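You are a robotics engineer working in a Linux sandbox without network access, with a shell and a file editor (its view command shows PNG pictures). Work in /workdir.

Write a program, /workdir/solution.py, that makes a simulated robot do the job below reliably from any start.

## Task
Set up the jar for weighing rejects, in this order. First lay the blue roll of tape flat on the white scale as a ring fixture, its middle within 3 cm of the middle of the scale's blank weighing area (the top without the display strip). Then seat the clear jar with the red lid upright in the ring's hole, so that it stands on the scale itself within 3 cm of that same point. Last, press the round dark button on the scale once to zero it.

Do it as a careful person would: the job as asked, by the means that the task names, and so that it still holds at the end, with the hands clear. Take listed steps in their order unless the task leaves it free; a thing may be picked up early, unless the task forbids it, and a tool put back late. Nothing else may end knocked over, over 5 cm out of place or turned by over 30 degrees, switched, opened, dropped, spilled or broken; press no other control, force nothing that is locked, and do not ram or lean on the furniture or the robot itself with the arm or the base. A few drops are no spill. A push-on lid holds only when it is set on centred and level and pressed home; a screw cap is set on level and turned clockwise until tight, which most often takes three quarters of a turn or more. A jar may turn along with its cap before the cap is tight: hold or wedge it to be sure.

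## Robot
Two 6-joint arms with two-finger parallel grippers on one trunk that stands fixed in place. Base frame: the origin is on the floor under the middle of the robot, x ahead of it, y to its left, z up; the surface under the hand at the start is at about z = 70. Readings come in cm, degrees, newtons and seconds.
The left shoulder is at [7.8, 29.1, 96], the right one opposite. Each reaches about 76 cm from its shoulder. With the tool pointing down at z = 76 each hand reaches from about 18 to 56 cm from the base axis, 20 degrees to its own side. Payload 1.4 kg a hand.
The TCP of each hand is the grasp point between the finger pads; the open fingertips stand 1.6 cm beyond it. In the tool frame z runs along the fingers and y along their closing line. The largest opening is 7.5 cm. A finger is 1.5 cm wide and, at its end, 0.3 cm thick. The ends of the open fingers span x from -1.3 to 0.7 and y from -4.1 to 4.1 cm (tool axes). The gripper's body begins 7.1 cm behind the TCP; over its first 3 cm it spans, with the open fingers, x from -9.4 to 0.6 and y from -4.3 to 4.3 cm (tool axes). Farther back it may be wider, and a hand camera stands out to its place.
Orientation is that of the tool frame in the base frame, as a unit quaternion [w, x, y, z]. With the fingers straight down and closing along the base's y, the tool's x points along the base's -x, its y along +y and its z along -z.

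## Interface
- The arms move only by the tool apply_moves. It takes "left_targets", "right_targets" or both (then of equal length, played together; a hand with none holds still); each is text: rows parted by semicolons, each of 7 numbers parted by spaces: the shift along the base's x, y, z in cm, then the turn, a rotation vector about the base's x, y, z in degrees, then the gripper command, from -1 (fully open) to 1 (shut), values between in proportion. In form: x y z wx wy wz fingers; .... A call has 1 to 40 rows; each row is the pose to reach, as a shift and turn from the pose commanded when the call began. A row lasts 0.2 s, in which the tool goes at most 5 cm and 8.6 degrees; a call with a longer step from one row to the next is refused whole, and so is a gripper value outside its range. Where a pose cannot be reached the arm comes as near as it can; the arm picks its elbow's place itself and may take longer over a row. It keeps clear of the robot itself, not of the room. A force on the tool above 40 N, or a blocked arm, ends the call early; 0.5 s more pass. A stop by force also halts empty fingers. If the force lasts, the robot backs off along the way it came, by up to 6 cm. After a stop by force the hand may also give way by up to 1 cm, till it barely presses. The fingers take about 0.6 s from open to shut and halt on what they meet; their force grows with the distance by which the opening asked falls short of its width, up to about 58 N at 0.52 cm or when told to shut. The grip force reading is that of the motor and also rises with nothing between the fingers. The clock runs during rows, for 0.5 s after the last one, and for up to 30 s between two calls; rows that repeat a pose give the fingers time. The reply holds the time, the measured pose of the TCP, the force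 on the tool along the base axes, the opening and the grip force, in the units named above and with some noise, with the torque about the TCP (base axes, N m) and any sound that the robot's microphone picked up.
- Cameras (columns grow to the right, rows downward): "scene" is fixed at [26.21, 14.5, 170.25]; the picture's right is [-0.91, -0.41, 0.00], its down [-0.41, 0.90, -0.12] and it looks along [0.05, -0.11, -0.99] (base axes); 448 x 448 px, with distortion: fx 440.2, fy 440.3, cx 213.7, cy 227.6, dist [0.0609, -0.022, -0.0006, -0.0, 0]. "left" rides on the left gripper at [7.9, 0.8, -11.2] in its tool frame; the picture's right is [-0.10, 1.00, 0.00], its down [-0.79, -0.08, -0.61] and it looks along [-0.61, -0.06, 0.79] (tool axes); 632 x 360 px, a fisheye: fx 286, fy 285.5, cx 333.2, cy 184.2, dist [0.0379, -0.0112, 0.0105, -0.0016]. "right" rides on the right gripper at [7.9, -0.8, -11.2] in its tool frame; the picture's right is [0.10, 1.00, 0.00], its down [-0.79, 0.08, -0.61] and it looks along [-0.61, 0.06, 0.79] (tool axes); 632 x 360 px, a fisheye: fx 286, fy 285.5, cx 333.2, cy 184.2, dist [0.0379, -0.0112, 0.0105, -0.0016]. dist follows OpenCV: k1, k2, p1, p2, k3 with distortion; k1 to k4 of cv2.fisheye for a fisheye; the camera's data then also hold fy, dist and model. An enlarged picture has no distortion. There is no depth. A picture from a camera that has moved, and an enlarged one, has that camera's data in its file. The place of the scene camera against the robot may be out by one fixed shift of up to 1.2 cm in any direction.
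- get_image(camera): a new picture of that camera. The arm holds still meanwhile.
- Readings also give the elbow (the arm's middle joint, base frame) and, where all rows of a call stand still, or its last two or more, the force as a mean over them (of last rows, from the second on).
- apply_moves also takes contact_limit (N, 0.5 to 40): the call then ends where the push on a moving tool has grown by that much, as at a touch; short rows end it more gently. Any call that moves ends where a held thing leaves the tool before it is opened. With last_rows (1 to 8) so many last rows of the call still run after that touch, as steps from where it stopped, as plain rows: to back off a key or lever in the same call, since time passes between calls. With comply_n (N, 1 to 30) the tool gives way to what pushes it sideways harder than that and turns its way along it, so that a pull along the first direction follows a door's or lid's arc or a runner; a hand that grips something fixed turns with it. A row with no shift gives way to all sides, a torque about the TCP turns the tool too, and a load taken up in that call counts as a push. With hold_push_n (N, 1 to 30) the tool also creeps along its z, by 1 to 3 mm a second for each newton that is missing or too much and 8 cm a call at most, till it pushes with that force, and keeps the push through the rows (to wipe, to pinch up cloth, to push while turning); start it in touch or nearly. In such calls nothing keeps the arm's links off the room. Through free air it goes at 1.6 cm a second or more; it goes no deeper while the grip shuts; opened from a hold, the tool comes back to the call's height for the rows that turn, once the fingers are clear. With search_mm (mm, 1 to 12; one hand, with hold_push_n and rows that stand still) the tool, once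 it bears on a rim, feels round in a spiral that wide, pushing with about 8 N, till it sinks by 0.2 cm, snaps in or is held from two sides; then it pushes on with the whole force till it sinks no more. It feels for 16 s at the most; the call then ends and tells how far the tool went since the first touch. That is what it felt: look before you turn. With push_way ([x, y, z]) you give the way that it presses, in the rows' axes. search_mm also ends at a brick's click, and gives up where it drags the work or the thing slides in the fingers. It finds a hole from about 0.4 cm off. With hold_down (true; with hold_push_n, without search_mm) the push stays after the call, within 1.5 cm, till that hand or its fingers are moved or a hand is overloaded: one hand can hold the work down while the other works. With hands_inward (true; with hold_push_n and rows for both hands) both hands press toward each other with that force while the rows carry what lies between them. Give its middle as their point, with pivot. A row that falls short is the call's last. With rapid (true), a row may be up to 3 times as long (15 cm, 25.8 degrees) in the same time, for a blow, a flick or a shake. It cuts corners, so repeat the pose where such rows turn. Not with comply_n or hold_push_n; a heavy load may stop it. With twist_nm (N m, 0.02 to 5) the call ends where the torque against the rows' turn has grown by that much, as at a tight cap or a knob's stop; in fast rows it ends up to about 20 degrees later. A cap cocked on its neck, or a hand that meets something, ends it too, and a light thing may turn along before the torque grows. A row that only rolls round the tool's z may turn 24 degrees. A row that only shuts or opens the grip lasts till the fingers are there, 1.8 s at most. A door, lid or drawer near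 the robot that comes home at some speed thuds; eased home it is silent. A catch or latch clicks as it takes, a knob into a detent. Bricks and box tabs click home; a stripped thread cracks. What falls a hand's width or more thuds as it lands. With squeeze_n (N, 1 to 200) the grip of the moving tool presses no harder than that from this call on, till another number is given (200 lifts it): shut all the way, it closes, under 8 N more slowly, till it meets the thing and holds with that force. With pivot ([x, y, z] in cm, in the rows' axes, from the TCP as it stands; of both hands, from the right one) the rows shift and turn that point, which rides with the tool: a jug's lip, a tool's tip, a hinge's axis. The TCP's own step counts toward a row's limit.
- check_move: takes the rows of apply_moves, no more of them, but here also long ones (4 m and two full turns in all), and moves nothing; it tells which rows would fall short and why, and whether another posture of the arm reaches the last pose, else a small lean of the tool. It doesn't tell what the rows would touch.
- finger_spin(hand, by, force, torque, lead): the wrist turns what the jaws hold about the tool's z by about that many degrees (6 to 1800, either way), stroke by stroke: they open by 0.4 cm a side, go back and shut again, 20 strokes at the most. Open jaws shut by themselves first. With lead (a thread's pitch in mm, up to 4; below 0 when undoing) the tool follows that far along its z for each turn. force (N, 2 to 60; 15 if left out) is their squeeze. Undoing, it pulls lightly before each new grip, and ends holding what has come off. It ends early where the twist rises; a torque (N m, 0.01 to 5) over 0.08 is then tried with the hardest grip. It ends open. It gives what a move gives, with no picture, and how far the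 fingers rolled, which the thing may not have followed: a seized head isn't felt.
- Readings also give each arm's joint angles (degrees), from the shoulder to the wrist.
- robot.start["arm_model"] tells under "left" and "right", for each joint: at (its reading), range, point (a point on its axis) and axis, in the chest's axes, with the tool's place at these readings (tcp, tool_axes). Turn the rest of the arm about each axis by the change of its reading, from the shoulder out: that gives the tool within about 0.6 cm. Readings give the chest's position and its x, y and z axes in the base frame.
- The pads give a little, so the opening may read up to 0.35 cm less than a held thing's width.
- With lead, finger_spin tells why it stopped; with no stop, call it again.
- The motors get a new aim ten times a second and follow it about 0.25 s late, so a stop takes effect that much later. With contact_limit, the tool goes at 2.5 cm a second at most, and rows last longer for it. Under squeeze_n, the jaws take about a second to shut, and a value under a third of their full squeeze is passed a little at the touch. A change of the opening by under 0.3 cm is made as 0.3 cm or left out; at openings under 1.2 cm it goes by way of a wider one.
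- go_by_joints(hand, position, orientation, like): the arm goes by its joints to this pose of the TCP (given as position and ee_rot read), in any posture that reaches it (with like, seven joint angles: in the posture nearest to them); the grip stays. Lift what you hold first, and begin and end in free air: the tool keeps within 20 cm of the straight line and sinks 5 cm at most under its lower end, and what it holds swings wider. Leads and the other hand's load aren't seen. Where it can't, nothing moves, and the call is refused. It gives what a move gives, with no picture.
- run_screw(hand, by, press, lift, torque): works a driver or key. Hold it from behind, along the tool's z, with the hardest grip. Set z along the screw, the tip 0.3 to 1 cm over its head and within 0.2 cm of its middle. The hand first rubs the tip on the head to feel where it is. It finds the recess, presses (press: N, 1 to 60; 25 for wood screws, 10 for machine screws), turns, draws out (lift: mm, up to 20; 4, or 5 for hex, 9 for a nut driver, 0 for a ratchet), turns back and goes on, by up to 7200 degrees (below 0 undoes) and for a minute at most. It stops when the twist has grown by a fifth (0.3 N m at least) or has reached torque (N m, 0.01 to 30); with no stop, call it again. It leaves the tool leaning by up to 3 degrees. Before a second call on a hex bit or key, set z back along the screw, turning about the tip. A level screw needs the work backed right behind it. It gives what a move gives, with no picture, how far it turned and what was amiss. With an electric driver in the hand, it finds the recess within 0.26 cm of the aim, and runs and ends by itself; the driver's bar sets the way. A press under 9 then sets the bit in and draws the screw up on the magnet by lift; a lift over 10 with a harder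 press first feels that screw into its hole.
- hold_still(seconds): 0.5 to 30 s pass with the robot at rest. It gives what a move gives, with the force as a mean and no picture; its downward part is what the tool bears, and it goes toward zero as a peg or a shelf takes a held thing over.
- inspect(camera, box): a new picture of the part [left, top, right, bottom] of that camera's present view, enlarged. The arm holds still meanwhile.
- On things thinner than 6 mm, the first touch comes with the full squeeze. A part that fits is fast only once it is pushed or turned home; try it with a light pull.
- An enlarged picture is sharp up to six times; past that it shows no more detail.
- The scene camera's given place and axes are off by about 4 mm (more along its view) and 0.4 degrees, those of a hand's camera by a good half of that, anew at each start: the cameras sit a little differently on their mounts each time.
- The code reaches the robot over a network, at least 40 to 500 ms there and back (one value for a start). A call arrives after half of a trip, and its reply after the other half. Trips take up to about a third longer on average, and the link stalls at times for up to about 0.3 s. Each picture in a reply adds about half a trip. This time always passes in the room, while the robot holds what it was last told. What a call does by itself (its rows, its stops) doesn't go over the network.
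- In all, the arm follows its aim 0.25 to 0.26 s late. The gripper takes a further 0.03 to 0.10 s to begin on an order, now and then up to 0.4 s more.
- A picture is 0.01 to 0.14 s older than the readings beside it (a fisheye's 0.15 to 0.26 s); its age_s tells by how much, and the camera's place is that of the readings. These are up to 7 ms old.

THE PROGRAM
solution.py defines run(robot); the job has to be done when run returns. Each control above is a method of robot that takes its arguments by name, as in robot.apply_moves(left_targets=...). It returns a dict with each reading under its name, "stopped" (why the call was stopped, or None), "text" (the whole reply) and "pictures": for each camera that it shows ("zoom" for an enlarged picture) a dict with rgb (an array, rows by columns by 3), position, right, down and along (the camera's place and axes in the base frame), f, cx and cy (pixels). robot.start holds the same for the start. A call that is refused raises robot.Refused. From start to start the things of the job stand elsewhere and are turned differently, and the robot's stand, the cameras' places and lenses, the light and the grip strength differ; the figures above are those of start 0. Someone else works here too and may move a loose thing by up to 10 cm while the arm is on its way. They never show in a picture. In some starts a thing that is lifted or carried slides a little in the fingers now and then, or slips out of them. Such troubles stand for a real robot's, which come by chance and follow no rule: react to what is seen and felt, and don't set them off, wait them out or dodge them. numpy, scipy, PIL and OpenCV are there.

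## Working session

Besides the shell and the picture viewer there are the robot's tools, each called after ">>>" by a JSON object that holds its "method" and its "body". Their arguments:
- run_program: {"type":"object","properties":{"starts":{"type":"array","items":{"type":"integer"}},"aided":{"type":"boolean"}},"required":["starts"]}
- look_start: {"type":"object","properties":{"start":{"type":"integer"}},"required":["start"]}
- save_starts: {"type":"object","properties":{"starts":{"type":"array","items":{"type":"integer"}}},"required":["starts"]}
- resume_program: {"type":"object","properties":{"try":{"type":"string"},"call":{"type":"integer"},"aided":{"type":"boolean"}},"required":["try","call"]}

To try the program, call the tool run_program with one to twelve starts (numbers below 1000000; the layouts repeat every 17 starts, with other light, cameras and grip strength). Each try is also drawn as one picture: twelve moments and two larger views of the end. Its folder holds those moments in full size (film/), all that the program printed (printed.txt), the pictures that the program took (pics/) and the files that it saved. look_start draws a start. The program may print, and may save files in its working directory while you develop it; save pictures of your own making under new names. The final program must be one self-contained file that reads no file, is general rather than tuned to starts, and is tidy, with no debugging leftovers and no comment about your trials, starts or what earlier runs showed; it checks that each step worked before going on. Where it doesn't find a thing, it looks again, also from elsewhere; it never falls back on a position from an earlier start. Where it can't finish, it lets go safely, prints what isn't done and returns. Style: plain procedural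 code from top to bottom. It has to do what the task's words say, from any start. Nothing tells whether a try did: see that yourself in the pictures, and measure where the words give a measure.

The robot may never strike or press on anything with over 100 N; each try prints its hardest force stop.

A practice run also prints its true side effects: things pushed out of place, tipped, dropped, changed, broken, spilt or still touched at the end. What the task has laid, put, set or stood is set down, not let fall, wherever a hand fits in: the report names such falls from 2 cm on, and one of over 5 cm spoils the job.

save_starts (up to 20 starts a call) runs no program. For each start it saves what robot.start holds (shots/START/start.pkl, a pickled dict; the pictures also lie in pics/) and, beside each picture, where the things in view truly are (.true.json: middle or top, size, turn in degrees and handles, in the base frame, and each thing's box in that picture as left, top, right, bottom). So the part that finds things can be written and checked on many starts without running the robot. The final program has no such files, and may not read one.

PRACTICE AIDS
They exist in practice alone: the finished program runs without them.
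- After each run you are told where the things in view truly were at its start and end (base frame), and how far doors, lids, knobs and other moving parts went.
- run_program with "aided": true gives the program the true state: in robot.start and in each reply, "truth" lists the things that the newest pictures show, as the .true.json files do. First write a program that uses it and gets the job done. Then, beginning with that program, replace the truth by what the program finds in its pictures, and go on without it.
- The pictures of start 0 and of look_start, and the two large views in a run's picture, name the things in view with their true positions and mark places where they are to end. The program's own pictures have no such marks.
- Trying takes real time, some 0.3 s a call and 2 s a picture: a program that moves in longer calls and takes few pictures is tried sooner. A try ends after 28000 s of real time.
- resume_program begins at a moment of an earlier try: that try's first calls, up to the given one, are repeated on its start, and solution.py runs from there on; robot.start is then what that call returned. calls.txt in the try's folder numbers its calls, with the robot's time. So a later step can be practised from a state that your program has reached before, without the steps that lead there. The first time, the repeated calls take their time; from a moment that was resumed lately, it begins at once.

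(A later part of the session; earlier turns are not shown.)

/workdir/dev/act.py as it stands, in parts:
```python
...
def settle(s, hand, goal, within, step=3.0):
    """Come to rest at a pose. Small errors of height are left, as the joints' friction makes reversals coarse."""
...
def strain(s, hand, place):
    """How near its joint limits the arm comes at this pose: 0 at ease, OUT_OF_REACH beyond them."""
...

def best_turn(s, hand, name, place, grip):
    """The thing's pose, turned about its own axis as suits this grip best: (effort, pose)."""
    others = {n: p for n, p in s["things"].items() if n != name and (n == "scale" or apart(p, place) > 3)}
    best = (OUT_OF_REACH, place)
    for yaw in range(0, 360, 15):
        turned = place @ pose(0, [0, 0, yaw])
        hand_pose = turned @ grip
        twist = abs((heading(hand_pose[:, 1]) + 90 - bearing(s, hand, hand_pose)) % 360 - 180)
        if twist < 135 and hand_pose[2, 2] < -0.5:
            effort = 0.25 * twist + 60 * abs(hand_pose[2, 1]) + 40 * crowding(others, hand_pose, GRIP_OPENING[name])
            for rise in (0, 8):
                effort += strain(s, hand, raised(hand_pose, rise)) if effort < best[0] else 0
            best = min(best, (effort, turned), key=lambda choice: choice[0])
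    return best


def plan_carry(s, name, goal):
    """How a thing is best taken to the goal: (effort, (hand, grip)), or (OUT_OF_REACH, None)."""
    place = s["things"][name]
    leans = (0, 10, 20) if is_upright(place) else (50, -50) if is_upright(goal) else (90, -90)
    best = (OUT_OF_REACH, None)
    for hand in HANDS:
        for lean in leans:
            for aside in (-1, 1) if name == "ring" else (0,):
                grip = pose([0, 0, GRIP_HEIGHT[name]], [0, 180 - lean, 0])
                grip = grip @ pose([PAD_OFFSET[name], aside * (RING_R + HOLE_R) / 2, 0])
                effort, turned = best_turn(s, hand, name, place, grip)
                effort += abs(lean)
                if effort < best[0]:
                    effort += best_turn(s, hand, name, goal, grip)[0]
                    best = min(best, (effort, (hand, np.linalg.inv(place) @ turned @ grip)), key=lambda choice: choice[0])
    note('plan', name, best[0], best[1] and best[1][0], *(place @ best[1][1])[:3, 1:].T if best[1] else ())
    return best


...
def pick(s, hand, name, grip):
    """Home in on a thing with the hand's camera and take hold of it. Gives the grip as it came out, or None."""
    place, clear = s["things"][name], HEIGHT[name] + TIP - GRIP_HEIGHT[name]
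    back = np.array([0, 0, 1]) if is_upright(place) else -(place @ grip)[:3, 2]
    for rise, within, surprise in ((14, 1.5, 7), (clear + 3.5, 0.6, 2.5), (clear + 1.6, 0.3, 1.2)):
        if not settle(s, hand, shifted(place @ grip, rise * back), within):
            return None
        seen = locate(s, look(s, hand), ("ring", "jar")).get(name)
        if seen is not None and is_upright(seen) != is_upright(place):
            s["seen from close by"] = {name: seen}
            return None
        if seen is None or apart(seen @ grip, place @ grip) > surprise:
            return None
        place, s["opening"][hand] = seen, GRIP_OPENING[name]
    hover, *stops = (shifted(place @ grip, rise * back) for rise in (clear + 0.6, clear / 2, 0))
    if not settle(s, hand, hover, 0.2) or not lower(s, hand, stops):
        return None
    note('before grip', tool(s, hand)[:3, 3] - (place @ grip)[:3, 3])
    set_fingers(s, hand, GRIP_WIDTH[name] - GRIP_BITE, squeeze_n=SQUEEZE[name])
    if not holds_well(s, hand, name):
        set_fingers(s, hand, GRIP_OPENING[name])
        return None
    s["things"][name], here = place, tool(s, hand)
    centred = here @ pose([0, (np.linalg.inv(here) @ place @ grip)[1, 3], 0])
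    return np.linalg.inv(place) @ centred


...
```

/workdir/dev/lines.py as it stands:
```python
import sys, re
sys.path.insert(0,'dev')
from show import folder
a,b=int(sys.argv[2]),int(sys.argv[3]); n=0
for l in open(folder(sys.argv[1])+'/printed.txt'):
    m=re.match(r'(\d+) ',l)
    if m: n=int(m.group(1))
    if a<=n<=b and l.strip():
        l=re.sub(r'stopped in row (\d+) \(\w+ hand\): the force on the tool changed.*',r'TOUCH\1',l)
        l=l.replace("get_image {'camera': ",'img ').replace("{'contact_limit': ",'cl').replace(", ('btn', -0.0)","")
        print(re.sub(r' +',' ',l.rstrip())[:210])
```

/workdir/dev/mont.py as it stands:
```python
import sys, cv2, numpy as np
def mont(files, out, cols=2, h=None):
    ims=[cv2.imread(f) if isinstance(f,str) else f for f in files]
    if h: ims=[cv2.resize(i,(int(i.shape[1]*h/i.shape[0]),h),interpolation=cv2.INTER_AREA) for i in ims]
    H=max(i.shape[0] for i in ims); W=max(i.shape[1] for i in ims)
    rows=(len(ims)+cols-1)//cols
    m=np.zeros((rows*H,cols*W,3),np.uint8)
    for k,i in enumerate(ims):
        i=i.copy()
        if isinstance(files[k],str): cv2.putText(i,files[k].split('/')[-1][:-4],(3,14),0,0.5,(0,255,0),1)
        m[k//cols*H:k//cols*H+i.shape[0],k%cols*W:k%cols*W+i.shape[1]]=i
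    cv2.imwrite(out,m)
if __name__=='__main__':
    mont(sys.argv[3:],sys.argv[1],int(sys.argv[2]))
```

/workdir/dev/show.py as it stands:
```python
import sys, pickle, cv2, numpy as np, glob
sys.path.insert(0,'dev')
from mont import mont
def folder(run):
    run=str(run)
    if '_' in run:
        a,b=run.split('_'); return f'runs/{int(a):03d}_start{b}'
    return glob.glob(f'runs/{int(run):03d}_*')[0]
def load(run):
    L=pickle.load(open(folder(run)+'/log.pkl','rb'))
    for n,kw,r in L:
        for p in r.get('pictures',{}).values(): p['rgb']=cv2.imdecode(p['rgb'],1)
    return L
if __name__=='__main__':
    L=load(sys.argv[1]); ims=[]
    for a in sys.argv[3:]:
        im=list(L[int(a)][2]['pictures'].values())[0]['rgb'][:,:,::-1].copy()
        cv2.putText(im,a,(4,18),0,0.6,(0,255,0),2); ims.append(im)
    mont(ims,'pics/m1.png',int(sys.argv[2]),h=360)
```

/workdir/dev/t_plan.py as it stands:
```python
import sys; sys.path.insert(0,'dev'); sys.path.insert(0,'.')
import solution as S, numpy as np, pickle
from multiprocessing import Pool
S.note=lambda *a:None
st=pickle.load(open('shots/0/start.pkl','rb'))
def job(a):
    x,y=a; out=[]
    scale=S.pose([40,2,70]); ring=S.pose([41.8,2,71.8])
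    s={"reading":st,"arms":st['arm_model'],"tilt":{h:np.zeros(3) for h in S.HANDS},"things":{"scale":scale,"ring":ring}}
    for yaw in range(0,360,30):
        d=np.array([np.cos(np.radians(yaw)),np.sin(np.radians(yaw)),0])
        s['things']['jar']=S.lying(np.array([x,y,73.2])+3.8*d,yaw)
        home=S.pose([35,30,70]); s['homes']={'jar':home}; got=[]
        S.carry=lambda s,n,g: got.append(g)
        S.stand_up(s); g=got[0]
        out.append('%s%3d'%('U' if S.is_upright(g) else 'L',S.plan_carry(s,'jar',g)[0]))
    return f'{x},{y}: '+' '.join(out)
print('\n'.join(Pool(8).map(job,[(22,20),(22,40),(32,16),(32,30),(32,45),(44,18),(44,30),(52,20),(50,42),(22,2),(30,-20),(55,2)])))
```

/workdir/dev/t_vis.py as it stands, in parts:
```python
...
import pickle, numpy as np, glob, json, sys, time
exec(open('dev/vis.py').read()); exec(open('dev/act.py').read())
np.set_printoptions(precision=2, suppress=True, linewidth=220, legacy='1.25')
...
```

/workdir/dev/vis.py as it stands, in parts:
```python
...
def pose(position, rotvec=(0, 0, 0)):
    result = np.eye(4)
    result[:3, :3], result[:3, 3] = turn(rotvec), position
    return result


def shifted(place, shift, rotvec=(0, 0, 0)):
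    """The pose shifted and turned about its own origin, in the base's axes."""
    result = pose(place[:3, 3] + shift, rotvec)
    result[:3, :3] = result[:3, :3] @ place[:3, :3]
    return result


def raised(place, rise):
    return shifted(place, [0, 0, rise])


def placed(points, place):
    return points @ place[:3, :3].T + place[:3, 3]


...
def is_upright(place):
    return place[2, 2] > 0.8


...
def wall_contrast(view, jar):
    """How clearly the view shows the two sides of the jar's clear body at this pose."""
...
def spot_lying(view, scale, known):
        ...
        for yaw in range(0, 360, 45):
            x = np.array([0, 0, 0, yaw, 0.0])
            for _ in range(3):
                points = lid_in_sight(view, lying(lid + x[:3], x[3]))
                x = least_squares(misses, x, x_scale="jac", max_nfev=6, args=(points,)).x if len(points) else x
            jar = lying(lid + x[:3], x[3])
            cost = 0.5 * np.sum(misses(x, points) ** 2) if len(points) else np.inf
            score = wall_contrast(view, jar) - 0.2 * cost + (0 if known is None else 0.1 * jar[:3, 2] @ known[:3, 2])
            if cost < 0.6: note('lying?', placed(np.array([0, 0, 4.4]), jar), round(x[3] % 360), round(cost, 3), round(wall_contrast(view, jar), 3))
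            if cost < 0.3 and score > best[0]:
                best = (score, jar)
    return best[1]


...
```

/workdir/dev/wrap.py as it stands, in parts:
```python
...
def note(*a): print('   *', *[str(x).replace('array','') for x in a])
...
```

```bash
cd /workdir; python dev/summ.py 16 | cut -c1-900; python dev/lines.py 16 1 75 | grep -v "weak\|scene" | cut -c1-170 | awk 'length>0' | head -120
```

```text
016_start36 182 calls 268s 0.4@73.0 0.6@76.2 d0.2 Done. 13 held  jar tilt 90 | 28 let  jar [ 0.5  0.2 -0.1] tilt 90 | 56 held  jar tilt 91 | 169 click
2 img 'left'} [('tape', [42.1, 2.4, 73.0], 0), (' jar', [40.9, 25.2, 73.2], 90)]
 * lying? [41. 25.39 73.04] 322 0.118 0.295
 * lying? [41. 25.39 73.04] 322 0.118 0.295
 * lying? [40.78 25.06 73.04] 329 0.094 0.171
 * lying? [40.78 25.06 73.04] 329 0.094 0.171
 * left [-1.77 0.52 0. ] {'scale': (([40.1 , 1.81, 69.73]), 0.3, 0.87), 'ring': (([42.21, 2.26, 71.53]), 0, 0.91), 'jar': (([37.52, 28.08, 73.04]), 90, 0)}
3 img 'right'} [('tape', [42.1, 2.4, 73.0], 0), (' jar', [40.9, 25.2, 73.2], 90)]
 * lying? [39.31 26.15 72.91] 326 0.293 0.301
 * lying? [46. 21.76 72.87] 147 0.451 0.007
 * lying? [46. 21.76 72.87] 147 0.451 0.007
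 * lying? [39.31 26.15 72.91] 326 0.293 0.301
 * lying? [39.31 26.15 72.91] 326 0.293 0.301
 * right [-1.41 0.26 0. ] {'scale': (([39.11, 2.25, 69.87]), 1.9, 0.8), 'ring': (([41.18, 2.84, 71.67]), 0, 0.96), 'jar': (([35.68, 28.63, 72.91]), 90, 0)}
 * plan jar 500.0 None
 * plan jar 219.93016864769353 right [0.43 0.56 0.71] [ 0.43 0.56 -0.71] [41.24 25.2 73.04]
 * plan jar 500.0 None
 * plan jar 114.84622408254987 left [0.61 0.79 0. ] [ 0. -0. -1.] [41.24 25.2 73.04]
 * plan jar 114.84622408254987 left [0.61 0.79 0. ] [ 0. -0. -1.] [41.24 25.2 73.04]
4 t74.5 l 8 by [ 9.92 -6.52 -8.17 -0.11 0.87 -37.56 -1. ] -> [40.89 25.53 87.48] F [-4.0, 0.9, 0.0] op 7.5 0.1
5 img 'left'} [('tape', [42.1, 2.4, 73.0], 0), (' jar', [40.9, 25.2, 73.2], 90)]
 * lying? [40.87 25. 73.09] 324 0.039 0.305
 * lying? [40.87 25. 73.09] 324 0.039 0.305
 * lying? [47.45 20.11 73.12] 143 0.32 0.007
 * lying? [47.45 20.11 73.12] 143 0.32 0.007
 * lying? [47.45 20.11 73.12] 143 0.32 0.007
 * lying? [47.45 20.11 73.12] 143 0.32 0.007
 * lying? [40.87 25. 73.09] 324 0.039 0.305
 * lying? [40.87 25. 73.09] 324 0.039 0.305
 * left [-1.62 0.98 0. ] {'scale': (([39.84, 1.41, 69.9 ]), -0.2, 0.64), 'ring': (([41.96, 1.9 , 71.7 ]), 0, 0.37), 'jar': (([37.31, 27.59, 73.09]), 90, 0)}
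6 t76.3 l 3 by [ 0.22 -0.71 -5.19 0.36 -0.5 0.96 -1. ] -> [41.56 24.6 82.31] F [0.3, 0.4, 1.5] op 7.5 0.1
7 img 'left'} [('tape', [42.1, 2.4, 73.0], 0), (' jar', [40.9, 25.2, 73.2], 90)]
 * lying? [40.81 25.04 73.1 ] 324 0.064 0.306
 * lying? [40.81 25.04 73.1 ] 324 0.064 0.306
 * lying? [47.6 20.18 73.1 ] 145 0.397 0.007
 * lying? [47.6 20.18 73.1 ] 145 0.397 0.007
 * lying? [47.6 20.18 73.1 ] 145 0.397 0.007
 * lying? [47.6 20.18 73.1 ] 145 0.397 0.007
 * lying? [40.8 24.87 73.07] 326 0.048 0.307
 * lying? [40.81 25.04 73.1 ] 324 0.064 0.306
 * left [-1.78 1.19 0. ] {'scale': (([39.85, 1.26, 69.94]), 0.1, 0.51), 'ring': (([42.01, 1.83, 71.74]), 0, 0.32), 'jar': (([37.14, 27.31, 73.07]), 90, 0)}
8 t77.9 l 2 by [-0.51 0.1 -1.94 0.3 0.33 3.21 -1. ] -> [40.97 24.75 80.27] F [-2.5, 0.6, 1.8] op 7.5 0.1
9 img 'left'} [('tape', [42.1, 2.4, 73.0], 0), (' jar', [40.9, 25.2, 73.2], 90)]
 * lying? [40.78 25.09 73.12] 324 0.06 0.304
 * lying? [40.59 24.83 73.15] 331 0.077 0.206
 * lying? [47.75 20.29 73.08] 146 0.578 0.009
 * lying? [47.75 20.29 73.08] 146 0.578 0.009
 * lying? [47.75 20.29 73.08] 146 0.578 0.009
 * lying? [47.75 20.29 73.08] 146 0.578 0.009
 * lying? [40.59 24.83 73.15] 331 0.077 0.206
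 * lying? [40.78 25.09 73.12] 324 0.06 0.304
 * left [-1.89 1.07 0. ] {'scale': (([39.91, 1.29, 70.02]), 0.1, 0.47), 'jar': (([37.2 , 27.65, 73.12]), 90, 0)}
10 t79.6 l 2 by [ 0.06 0.17 -0.85 0.24 0.02 -1.65 -1. ] -> [41.14 24.78 79.53] F [0.3, -0.9, 0.8] op 7.5 0.0
11 t81.6 l 7 by [-0.11 0.14 -3.56 -0.17 0.25 -0.71 -1. ] -> [41.01 24.95 75.98] F [-0.1, -0.3, 1.8] op 7.5 0.1
12 t83.5 l 6 by [ 0.02 -0.04 -2.86 -0.14 -0.01 0.12 -1. ] -> [40.96 24.91 73.09] F [-1.2, -0.6, 1.6] op 7.5 0.0
 * before grip [-0.07 -0. -0.03]
13 t85.7 l 4 by [ 0. 0. 0. 0. 0. 0. -0.52] {'squeeze_n': 15} -> [40.93 24.92 72.96] F [0.8, 0.2, 2.6] op 6.26 13.0
14 img 'left'} [('tape', [42.1, 2.4, 73.0], 0), (' jar', [40.9, 25.1, 73.2], 90)]
 * held jar 4.618270897408085
15 t87.5 l 5 by [ 0. 0. 3.08 0. 0. 0. -0.52] -> [40.34 25.08 74.94] F [-0.6, 0.0, -3.2] op 6.26 13.4
16 img 'left'} [('tape', [42.1, 2.4, 73.0], 0), (' jar', [40.3, 25.3, 75.1], 91)]
 * held jar 4.618270897408085
17 t89.3 l 5 by [ -1.11 1.39 1.1 0.05 -0.69 -18.74 -0.52] -> [39.47 26.35 76.44] F [2.6, -0.9, -2.0] op 6.26 13.5
18 img 'left'} [('tape', [42.1, 2.4, 73.0], 0), (' jar', [39.4, 26.6, 76.6], 90)]
 * held jar 4.618270897408085
19 t91.2 l 5 by [ -1.93 1.66 -0.4 0.7 0.26 -19.15 -0.52] -> [37.46 27.95 76.06] F [3.7, -1.4, -1.5] op 6.26 13.6
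20 img 'left'} [('tape', [42.1, 2.4, 73.0], 0), (' jar', [37.4, 28.1, 76.2], 90)]
 * held jar 4.618270897408085
21 t92.4 l 2 by [ 0.08 0.06 -1.22 0.3 0.06 0.18 -0.52] -> [37.9 27.92 75.45] F [-1.1, -0.5, 1.0] op 6.26 13.6
22 t93.4 l 2 by [-0.36 0.09 -0.61 0.41 0.98 0.04 -0.52] -> [37.34 28.1 74.57] F [-3.4, -0.5, 1.1] op 6.26 13.7
23 img 'left'} [('tape', [42.1, 2.4, 73.0], 0), (' jar', [37.4, 28.2, 74.7], 90)]
 * held jar 4.618270897408085
24 t94.6 l 2 by [ 0.2 -0.09 -0.63 0.03 -0.31 0.17 -0.52] -> [37.63 28.01 73.98] F [1.2, -1.0, 1.2] op 6.26 13.2
25 t95.8 l 3 by [-0.09 0. -0.74 0.14 0.03 0.18 -0.52] -> [37.6 28.03 73.36] F [-1.6, 0.2, 0.8] op 6.26 13.0
 * down [0.06 0.02 0.32]
26 t96.9 l 2 by [ 0. 0. -0.6 0. 0. 0. -0.52] -> [37.58 28.03 73.01] F [-1.1, -0.2, 3.3] op 6.26 13.0
27 t97.9 l 2 by [ 0. 0. -0.6 0. 0. 0. -0.52] -> [37.57 28.07 72.96] F [-2.8, -0.4, 8.6] op 6.26 13.1
28 t100.0 l 4 by [ 0. 0. 0. 0. 0. 0. -1.] -> [37.48 28.07 73.03] F [-1.4, 0.5, 0.5] op 7.46 0.0
29 t101.3 l 3 by [ 0. 0. 2. 0. 0. 0. -1.] -> [37.31 28.18 73.62] F [3.3, -0.9, -2.0] op 7.46 0.1
30 t103.5 l 8 by [ 0. 0. 12.38 0. 0. 0. -1. ] -> [37.19 28.17 85.92] F [0.6, -0.6, -3.2] op 7.46 0.2
31 t107.0 l 14 by [-6.19 3.83 9.08 -1.34 -3.03 73.1 -1. ] -> [31.26 31.81 95.12] F [-1.2, -0.9, -1.6] op 7.46 0.0
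33 img 'left'} [('tape', [42.1, 2.4, 73.0], 0), (' jar', [38.0, 28.5, 73.2], 90)]
 * lying? [37.69 28.55 73.03] 292 0.106 0.187
 * lying? [40.57 20.94 73.06] 110 0.347 0.005
 * lying? [40.57 20.94 73.06] 110 0.347 0.005
 * lying? [40.57 20.94 73.06] 110 0.347 0.005
 * lying? [40.57 20.94 73.06] 110 0.347 0.005
 * lying? [37.69 28.55 73.03] 292 0.106 0.185
 * lying? [37.69 28.55 73.03] 292 0.106 0.187
 * lying? [37.69 28.55 73.03] 292 0.106 0.187
 * left [-1.78 0.65 0. ] {'scale': (([40.08, 1.8 , 69.69]), 0.4, 0.86), 'ring': (([42.21, 2.26, 71.49]), 0, 0.88), 'jar': (([36.05, 32.63, 73.03]), 90, 0)}
34 img 'right'} [('tape', [42.1, 2.4, 73.0], 0), (' jar', [38.0, 28.5, 73.2], 90)]
 * lying? [39.46 28.47 73.15] 238 0.346 0.0
 * lying? [39.64 28.31 73.17] 235 0.344 0.0
 * lying? [36.41 28.91 73.16] 285 0.172 0.0
 * lying? [36.41 28.91 73.16] 285 0.172 0.0
 * right [-1.41 0.24 0. ] {'scale': (([39.12, 2.25, 69.86]), 1.9, 0.8), 'ring': (([41.19, 2.82, 71.66]), 0, 0.97)}
 * plan jar 82.15937176546751 left [0.93 0.37 0. ] [-0.24 0.6 -0.77] [37.83 28.21 73.23]
 * plan jar 149.30868837956044 left [-0.93 -0.37 0. ] [-0. -0. -1.] [38.03 27.71 73.03]
 * plan jar 152.01099204702626 left [-0.93 -0.37 0. ] [-0. -0. -1.] [38.03 27.71 73.03]
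 * plan jar 123.59804660491231 left [0.93 0.37 0. ] [ 0. -0. -1.] [37.8 28.27 73.03]
 * plan jar 82.15937176546751 left [0.93 0.37 0. ] [-0.24 0.6 -0.77] [37.83 28.21 73.23]
35 t112.0 l 14 by [ 9.93 -11.95 -11.17 23.78 36.98 -62.91 -1. ] -> [39.65 21.84 86.1 ] F [-5.0, 3.3, 0.0] op 7.46 0.1
36 t112.9 l 4 by [ 1.54 -1.98 -2.15 4.52 6.75 -10.72 -1. ] -> [39.78 21.65 85.72] F [-2.8, 1.9, 1.6] op 7.46 0.1
37 t113.7 l 3 by [ 1.41 -1.79 -1.77 4.16 5.72 -8.37 -1. ] -> [39.78 21.55 85.35] F [-4.8, 4.0, 1.2] op 7.46 0.2
38 t114.6 l 3 by [ 1.41 -1.69 -1.4 3.48 5.18 -7.29 -1. ] -> [39.82 21.46 85.26] F [-4.1, 2.5, 0.4] op 7.46 0.1
39 t117.8 l 13 by [ -8.82 10.54 9.74 -21.91 -31.3 57.01 -1. ] -> [31.24 31.96 94.72] F [4.2, 0.2, 1.3] op 7.46 0.1
41 img 'left'} [('tape', [42.1, 2.4, 73.0], 0), (' jar', [38.0, 28.5, 73.2], 90)]
 * lying? [37.79 28.54 73.01] 291 0.103 0.197
 * lying? [40.55 20.88 73.03] 109 0.308 0.004
 * lying? [40.55 20.88 73.03] 109 0.308 0.004
 * lying? [40.55 20.88 73.03] 109 0.308 0.004
 * lying? [40.55 20.88 73.03] 109 0.308 0.004
 * lying? [37.79 28.54 73.01] 291 0.103 0.197
 * lying? [37.79 28.54 73.01] 291 0.103 0.197
 * lying? [37.79 28.54 73.01] 291 0.103 0.197
 * left [-1.67 0.68 0. ] {'scale': (([40.1 , 1.81, 69.67]), 0.3, 0.83), 'ring': (([42.23, 2.26, 71.47]), 0, 0.88), 'jar': (([36.24, 32.65, 73.01]), 90, 0)}
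42 img 'right'} [('tape', [42.1, 2.4, 73.0], 0), (' jar', [38.0, 28.5, 73.2], 90)]
 * lying? [39.29 28.57 73.16] 241 0.33 0.0
 * lying? [39.38 28.49 73.16] 239 0.33 0.0
 * lying? [36.47 28.9 73.18] 284 0.158 0.0
```

```bash
cd /workdir; python - <<'EOF'
import sys; sys.path.insert(0,'dev')
from show import load
L=load('16')
for i in (35,36,38,43,44): 
    r=L[i][2]
    if 'left_joint angles' in r: print(i,r['left_joint angles'],r['left_elbow'],r['text'][:300].replace('\n',' | ') if i==36 else '')
m=L[0][2]['arm_model']['left']; print(m['range'])
EOF
python dev/lines.py 16 42 75 | grep -v "weak\|scene\|lying" | cut -c1-170
```

```text
35 [26.2, 55.0, 0.0, 65.4, 87.5, 110.7, -23.9] [27.2, 19.6, 111.21] 
36 [26.9, 55.9, 0.0, 65.1, 87.5, 111.4, -25.5] [27.32, 19.18, 110.79] time: 112.9 | left_position: [39.78, 21.65, 85.72] | left_ee_rot: [-0.239, 0.461, 0.835, 0.183] | left_wrist_force: [-2.8, 1.9, 1.6] | left_torque: [-0.03, 0.09, 0.05] | left_opening: 7.46 | left_gripper_force: 0.1 | left_joint angles: [26.9, 55.9, 0.0, 65.1, 87.5, 111.4, -25.5] | left_elbow: [27.32, 19.18, 110.79]
38 [27.6, 57.2, 0.0, 64.6, 87.6, 112.4, -26.2] [27.39, 18.8, 110.34] 
43 [27.5, 56.8, 0.0, 64.8, 87.4, 111.4, -25.6] [27.39, 18.9, 110.38] 
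44 [28.3, 58.1, 0.0, 64.0, 87.6, 112.5, -27.1] [27.51, 18.39, 110.0] 
[[-148.0, 173.0], [-88.0, 118.0], [0.0, 0.0], [2.0, 175.0], [-88.0, 88.0], [2.0, 178.0], [-118.0, 118.0]]
42 img 'right'} [('tape', [42.1, 2.4, 73.0], 0), (' jar', [38.0, 28.5, 73.2], 90)]
 * right [-1.42 0.25 0. ] {'scale': (([39.13, 2.24, 69.86]), 1.9, 0.8), 'ring': (([41.19, 2.81, 71.66]), 0, 0.94)}
 * plan jar 82.45966094210823 left [0.94 0.35 0. ] [-0.23 0.6 -0.77] [37.93 28.19 73.2 ]
 * plan jar 146.48880409093528 left [-0.94 -0.35 0. ] [-0. -0. -1.] [38.11 27.7 73.01]
 * plan jar 149.1911077584011 left [-0.94 -0.35 0. ] [-0. -0. -1.] [38.11 27.7 73.01]
 * plan jar 123.89852314633788 left [0.94 0.35 0. ] [ 0. -0. -1.] [37.9 28.26 73.01]
 * plan jar 82.45966094210823 left [0.94 0.35 0. ] [-0.23 0.6 -0.77] [37.93 28.19 73.2 ]
43 t123.0 l 14 by [ 9.87 -12.19 -10.8 24.18 35.58 -63.12 -1. ] -> [39.69 21.27 85.22] F [-5.7, 3.0, 0.0] op 7.46 0.1
44 t123.9 l 3 by [ 1.42 -1.5 -1.3 3.88 5.1 -8.82 -1. ] -> [39.85 21.07 84.87] F [-3.0, 2.4, 0.9] op 7.46 0.0
45 t124.7 l 3 by [ 1.26 -1.29 -0.95 3.07 4.01 -6.31 -1. ] -> [39.99 20.95 84.49] F [-3.8, 3.6, -0.2] op 7.46 0.1
46 t125.5 l 3 by [ 1.12 -1.18 -0.57 2.29 3.38 -4.53 -1. ] -> [40.18 20.86 84.35] F [-8.0, 6.8, 0.8] op 7.46 0.1
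47 img 'left'} [('tape', [42.1, 2.4, 73.0], 0), (' jar', [38.0, 28.5, 73.2], 90)]
 * left [-1.67 0.68 0. ] {'jar': (([36.91, 32.37, 73.11]), 90, 0)}
48 t127.1 l 3 by [ 0.12 1.39 -4. 2.44 3.41 -8.69 -1. ] -> [40.23 22.08 80.58] F [0.7, -0.2, 1.2] op 7.46 0.0
49 img 'left'} [('tape', [42.1, 2.4, 73.0], 0), (' jar', [38.0, 28.5, 73.2], 90)]
 * left [-1.67 0.68 0. ] {'jar': (([36.94, 32.32, 73.16]), 90, 0)}
50 t128.5 l 2 by [-0.36 1.25 -1.63 0.57 0.24 -0.63 -1. ] -> [39.88 22.98 79. ] F [-1.0, -0.8, 1.7] op 7.46 0.0
51 t129.6 l 2 by [-0.01 0.35 -0.05 -0.38 -0.23 0.71 -1. ] -> [39.86 23.55 78.7 ] F [1.7, -1.1, -0.4] op 7.46 0.0
52 img 'left'} [('tape', [42.1, 2.4, 73.0], 0), (' jar', [38.0, 28.5, 73.2], 90)]
 * left [-1.67 0.68 0. ] {'jar': (([36.84, 32.46, 73.15]), 90, 0)}
53 t130.9 l 2 by [-0.27 0.54 -0.54 -0.35 -0.29 0.66 -1. ] -> [39.48 24.09 78.09] F [0.9, -2.1, -0.4] op 7.46 0.0
54 t133.0 l 7 by [-0.68 2.07 -2.57 -0.41 -0.33 0.26 -1. ] -> [38.77 26.12 75.45] F [1.5, -1.4, 0.3] op 7.46 0.1
55 t134.9 l 6 by [-0.61 1.75 -2.11 0.5 0.21 -0.39 -1. ] -> [38.47 27.81 73.61] F [-0.4, -1.1, 2.0] op 7.46 0.1
 * before grip [ 0.31 -0.06 0.27]
56 t137.1 l 4 by [ 0. 0. 0. 0. 0. 0. -0.52] {'squeeze_n': 15} -> [38.33 27.98 73.34] F [-1.9, 0.1, 1.3] op 6.14 10.4
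57 img 'left'} [('tape', [42.1, 2.4, 73.0], 0), (' jar', [38.3, 28.6, 73.1], 91)]
 * held jar 4.614840561777967
58 t138.9 l 5 by [ 0. 0. 3.05 0. 0. 0. -0.52] -> [38.24 28.08 75.62] F [2.3, -1.7, -2.9] op 6.14 10.2
59 img 'left'} [('tape', [42.1, 2.4, 73.0], 0), (' jar', [38.2, 28.7, 75.3], 91)]
 * held jar 4.614840561777967
60 t141.0 l 6 by [ -0.06 -0.11 1.74 -9.34 -11.9 21.99 -0.52] -> [38.14 28.04 77.6 ] F [4.5, -1.2, -1.8] op 6.14 10.0
61 img 'left'} [('tape', [42.1, 2.4, 73.0], 0), (' jar', [38.0, 28.5, 77.3], 78)]
 * held jar 4.614840561777967
62 t143.0 l 6 by [ -0.11 -0.08 0.55 -9.62 -12.2 22.73 -0.52] -> [38.02 27.97 78.21] F [2.6, -0.6, -1.8] op 6.14 10.5
63 img 'left'} [('tape', [42.1, 2.4, 73.0], 0), (' jar', [37.8, 28.2, 77.9], 63)]
 * held jar 4.664840561777967
64 t145.1 l 6 by [ -0.14 -0.03 0.41 -9.31 -11.61 22.06 -0.52] -> [37.87 27.91 78.66] F [4.2, -1.3, -1.8] op 6.14 10.7
65 img 'left'} [('tape', [42.1, 2.4, 73.0], 0), (' jar', [37.5, 28.0, 78.4], 50)]
 * held jar 4.714840561777965
66 t147.1 l 6 by [ -0.15 0.02 0.15 8.02 -16.2 19.19 -0.52] -> [37.62 27.99 78.87] F [4.2, 0.4, -1.6] op 6.14 11.0
67 img 'left'} [('tape', [42.1, 2.4, 73.0], 0), (' jar', [37.3, 28.1, 78.4], 35)]
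 * held jar 4.714840561777965
68 t149.1 l 6 by [ -0.05 -0.07 -0.36 8.36 -15.98 19.48 -0.52] -> [37.68 27.91 78.58] F [3.1, -0.8, -0.9] op 6.14 10.2
69 img 'left'} [('tape', [42.1, 2.4, 73.0], 0), (' jar', [37.5, 28.1, 77.9], 18)]
 * held jar 4.664840561777967
70 t151.1 l 6 by [ -0.26 0. -0.86 7.71 -15.96 19.56 -0.52] -> [37.41 27.86 77.97] F [-2.4, 2.5, 1.4] op 6.14 10.4
71 img 'left'} [('tape', [42.1, 2.4, 73.0], 0), (' jar', [37.4, 28.1, 77.2], 1)]
 * held jar 4.664840561777967
72 t152.4 l 2 by [ 0.01 0.05 -1.46 0.41 0.51 -0.16 -0.52] -> [37.17 28.03 76.31] F [-1.5, 1.9, 1.2] op 6.14 10.5
73 img 'left'} [('tape', [42.1, 2.4, 73.0], 0), (' jar', [37.1, 28.3, 75.6], 2)]
 * held jar 4.664840561777967
74 t153.6 l 2 by [ 0.25 -0.12 -0.69 -0.22 -0.75 -0.1 -0.52] -> [37.53 27.87 75.69] F [-1.0, 1.6, 2.0] op 6.14 10.9
75 t154.8 l 3 by [-0.11 0.04 -0.78 0.09 0.26 -0.06 -0.52] -> [37.9 27.73 75.2 ] F [-0.2, 1.1, 1.4] op 6.14 10.4
 * down [ 0.48 -0.18 0.49]
```

```bash
cd /workdir; python - <<'EOF'
p='dev/act.py'; t=open(p).read()
def rep(a,b):
    global t
    assert t.count(a)==1,(a,t.count(a)); t=t.replace(a,b)
rep('''def best_turn(s, hand, name, place, grip):''','''def backed_off(place, grip, distance):
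    """The hand's pose short of a grip: above an upright thing, back along its fingers from a lying one."""
    hand_pose = place @ grip
    return raised(hand_pose, distance) if is_upright(place) else hand_pose @ pose([0, 0, -distance])


def best_turn(s, hand, name, place, grip):''')
rep('''            for rise in (0, 8):
                effort += strain(s, hand, raised(hand_pose, rise)) if effort < best[0] else 0
''','''            for distance in (0, 8 if is_upright(place) else 13):
                effort += strain(s, hand, backed_off(turned, grip, distance)) if effort < best[0] else 0
''')
rep('''    back = np.array([0, 0, 1]) if is_upright(place) else -(place @ grip)[:3, 2]
    for rise, within, surprise in ((14, 1.5, 7), (clear + 3.5, 0.6, 2.5), (clear + 1.6, 0.3, 1.2)):
        if not settle(s, hand, shifted(place @ grip, rise * back), within):''','''    for distance, within, surprise in ((14, 1.5, 7), (clear + 3.5, 0.6, 2.5), (clear + 1.6, 0.3, 1.2)):
        if not settle(s, hand, backed_off(place, grip, distance), within):''')
rep('''(shifted(place @ grip, rise * back) for rise in (clear + 0.6, clear / 2, 0))''','''(backed_off(place, grip, distance) for distance in (clear + 0.6, clear / 2, 0))''')
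rep('''    note('plan', name, best[0]''','''    note('plan', name, round(best[0])''')
open(p,'w').write(t)
p='dev/vis.py'; t=open(p).read()
rep('''            if cost < 0.6: note('lying?', placed(np.array([0, 0, 4.4]), jar), round(x[3] % 360), round(cost, 3), round(wall_contrast(view, jar), 3))
''','')
rep('''                best = (score, jar)
    return best[1]''','''                best = (score, jar)
                note('lying', placed(np.array([0, 0, 4.4]), jar), round(x[3] % 360), round(cost, 3), round(wall_contrast(view, jar), 3))
    return best[1]''')
open(p,'w').write(t)
EOF
cat dev/vis.py dev/act.py dev/wrap.py > solution.py; python dev/t_plan.py
```

```text
22,20: U 85 U 84 U 91 U118 U122 U112 U 77 U116 U 90 U 83 U 85 U108
22,40: U 85 L115 U 85 U 83 U 90 U116 U120 U144 U122 U118 U 91 U 84
32,16: L120 U105 U 91 U 87 U103 U103 U 91 U 88 U 91 U122 U166 L107
32,30: L107 L114 U 92 U 91 U 99 U111 U114 U110 U 99 U 91 U 92 L114
32,45: L114 L107 L114 U105 U 91 U 87 U104 U123 U104 U 87 U 91 U105
44,18: L111 L119 U104 U 87 U 79 U 84 U 83 U 80 U135 L125 U159 L110
44,30: L107 L114 U134 U 91 U 84 U 83 U 90 U 83 U 84 U 91 U134 L114
52,20: L127 L124 U129 U 90 U 80 U 73 U 71 U 79 U 95 L123 U159 L127
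50,42: L113 L112 L118 U117 U 87 U 80 U 72 U 72 U 80 U 87 U117 L118
22,2: U126 U104 U 84 U 96 U115 U 72 U 80 U 91 U109 L114 U 87 U 86
30,-20: L138 U116 U 82 U 71 U 69 U 77 U 85 U124 L151 U 80 U 71 U 85
55,2: L181 L152 U137 U 84 U 86 U 84 U138 U100 U181 U105 U119 L199
```

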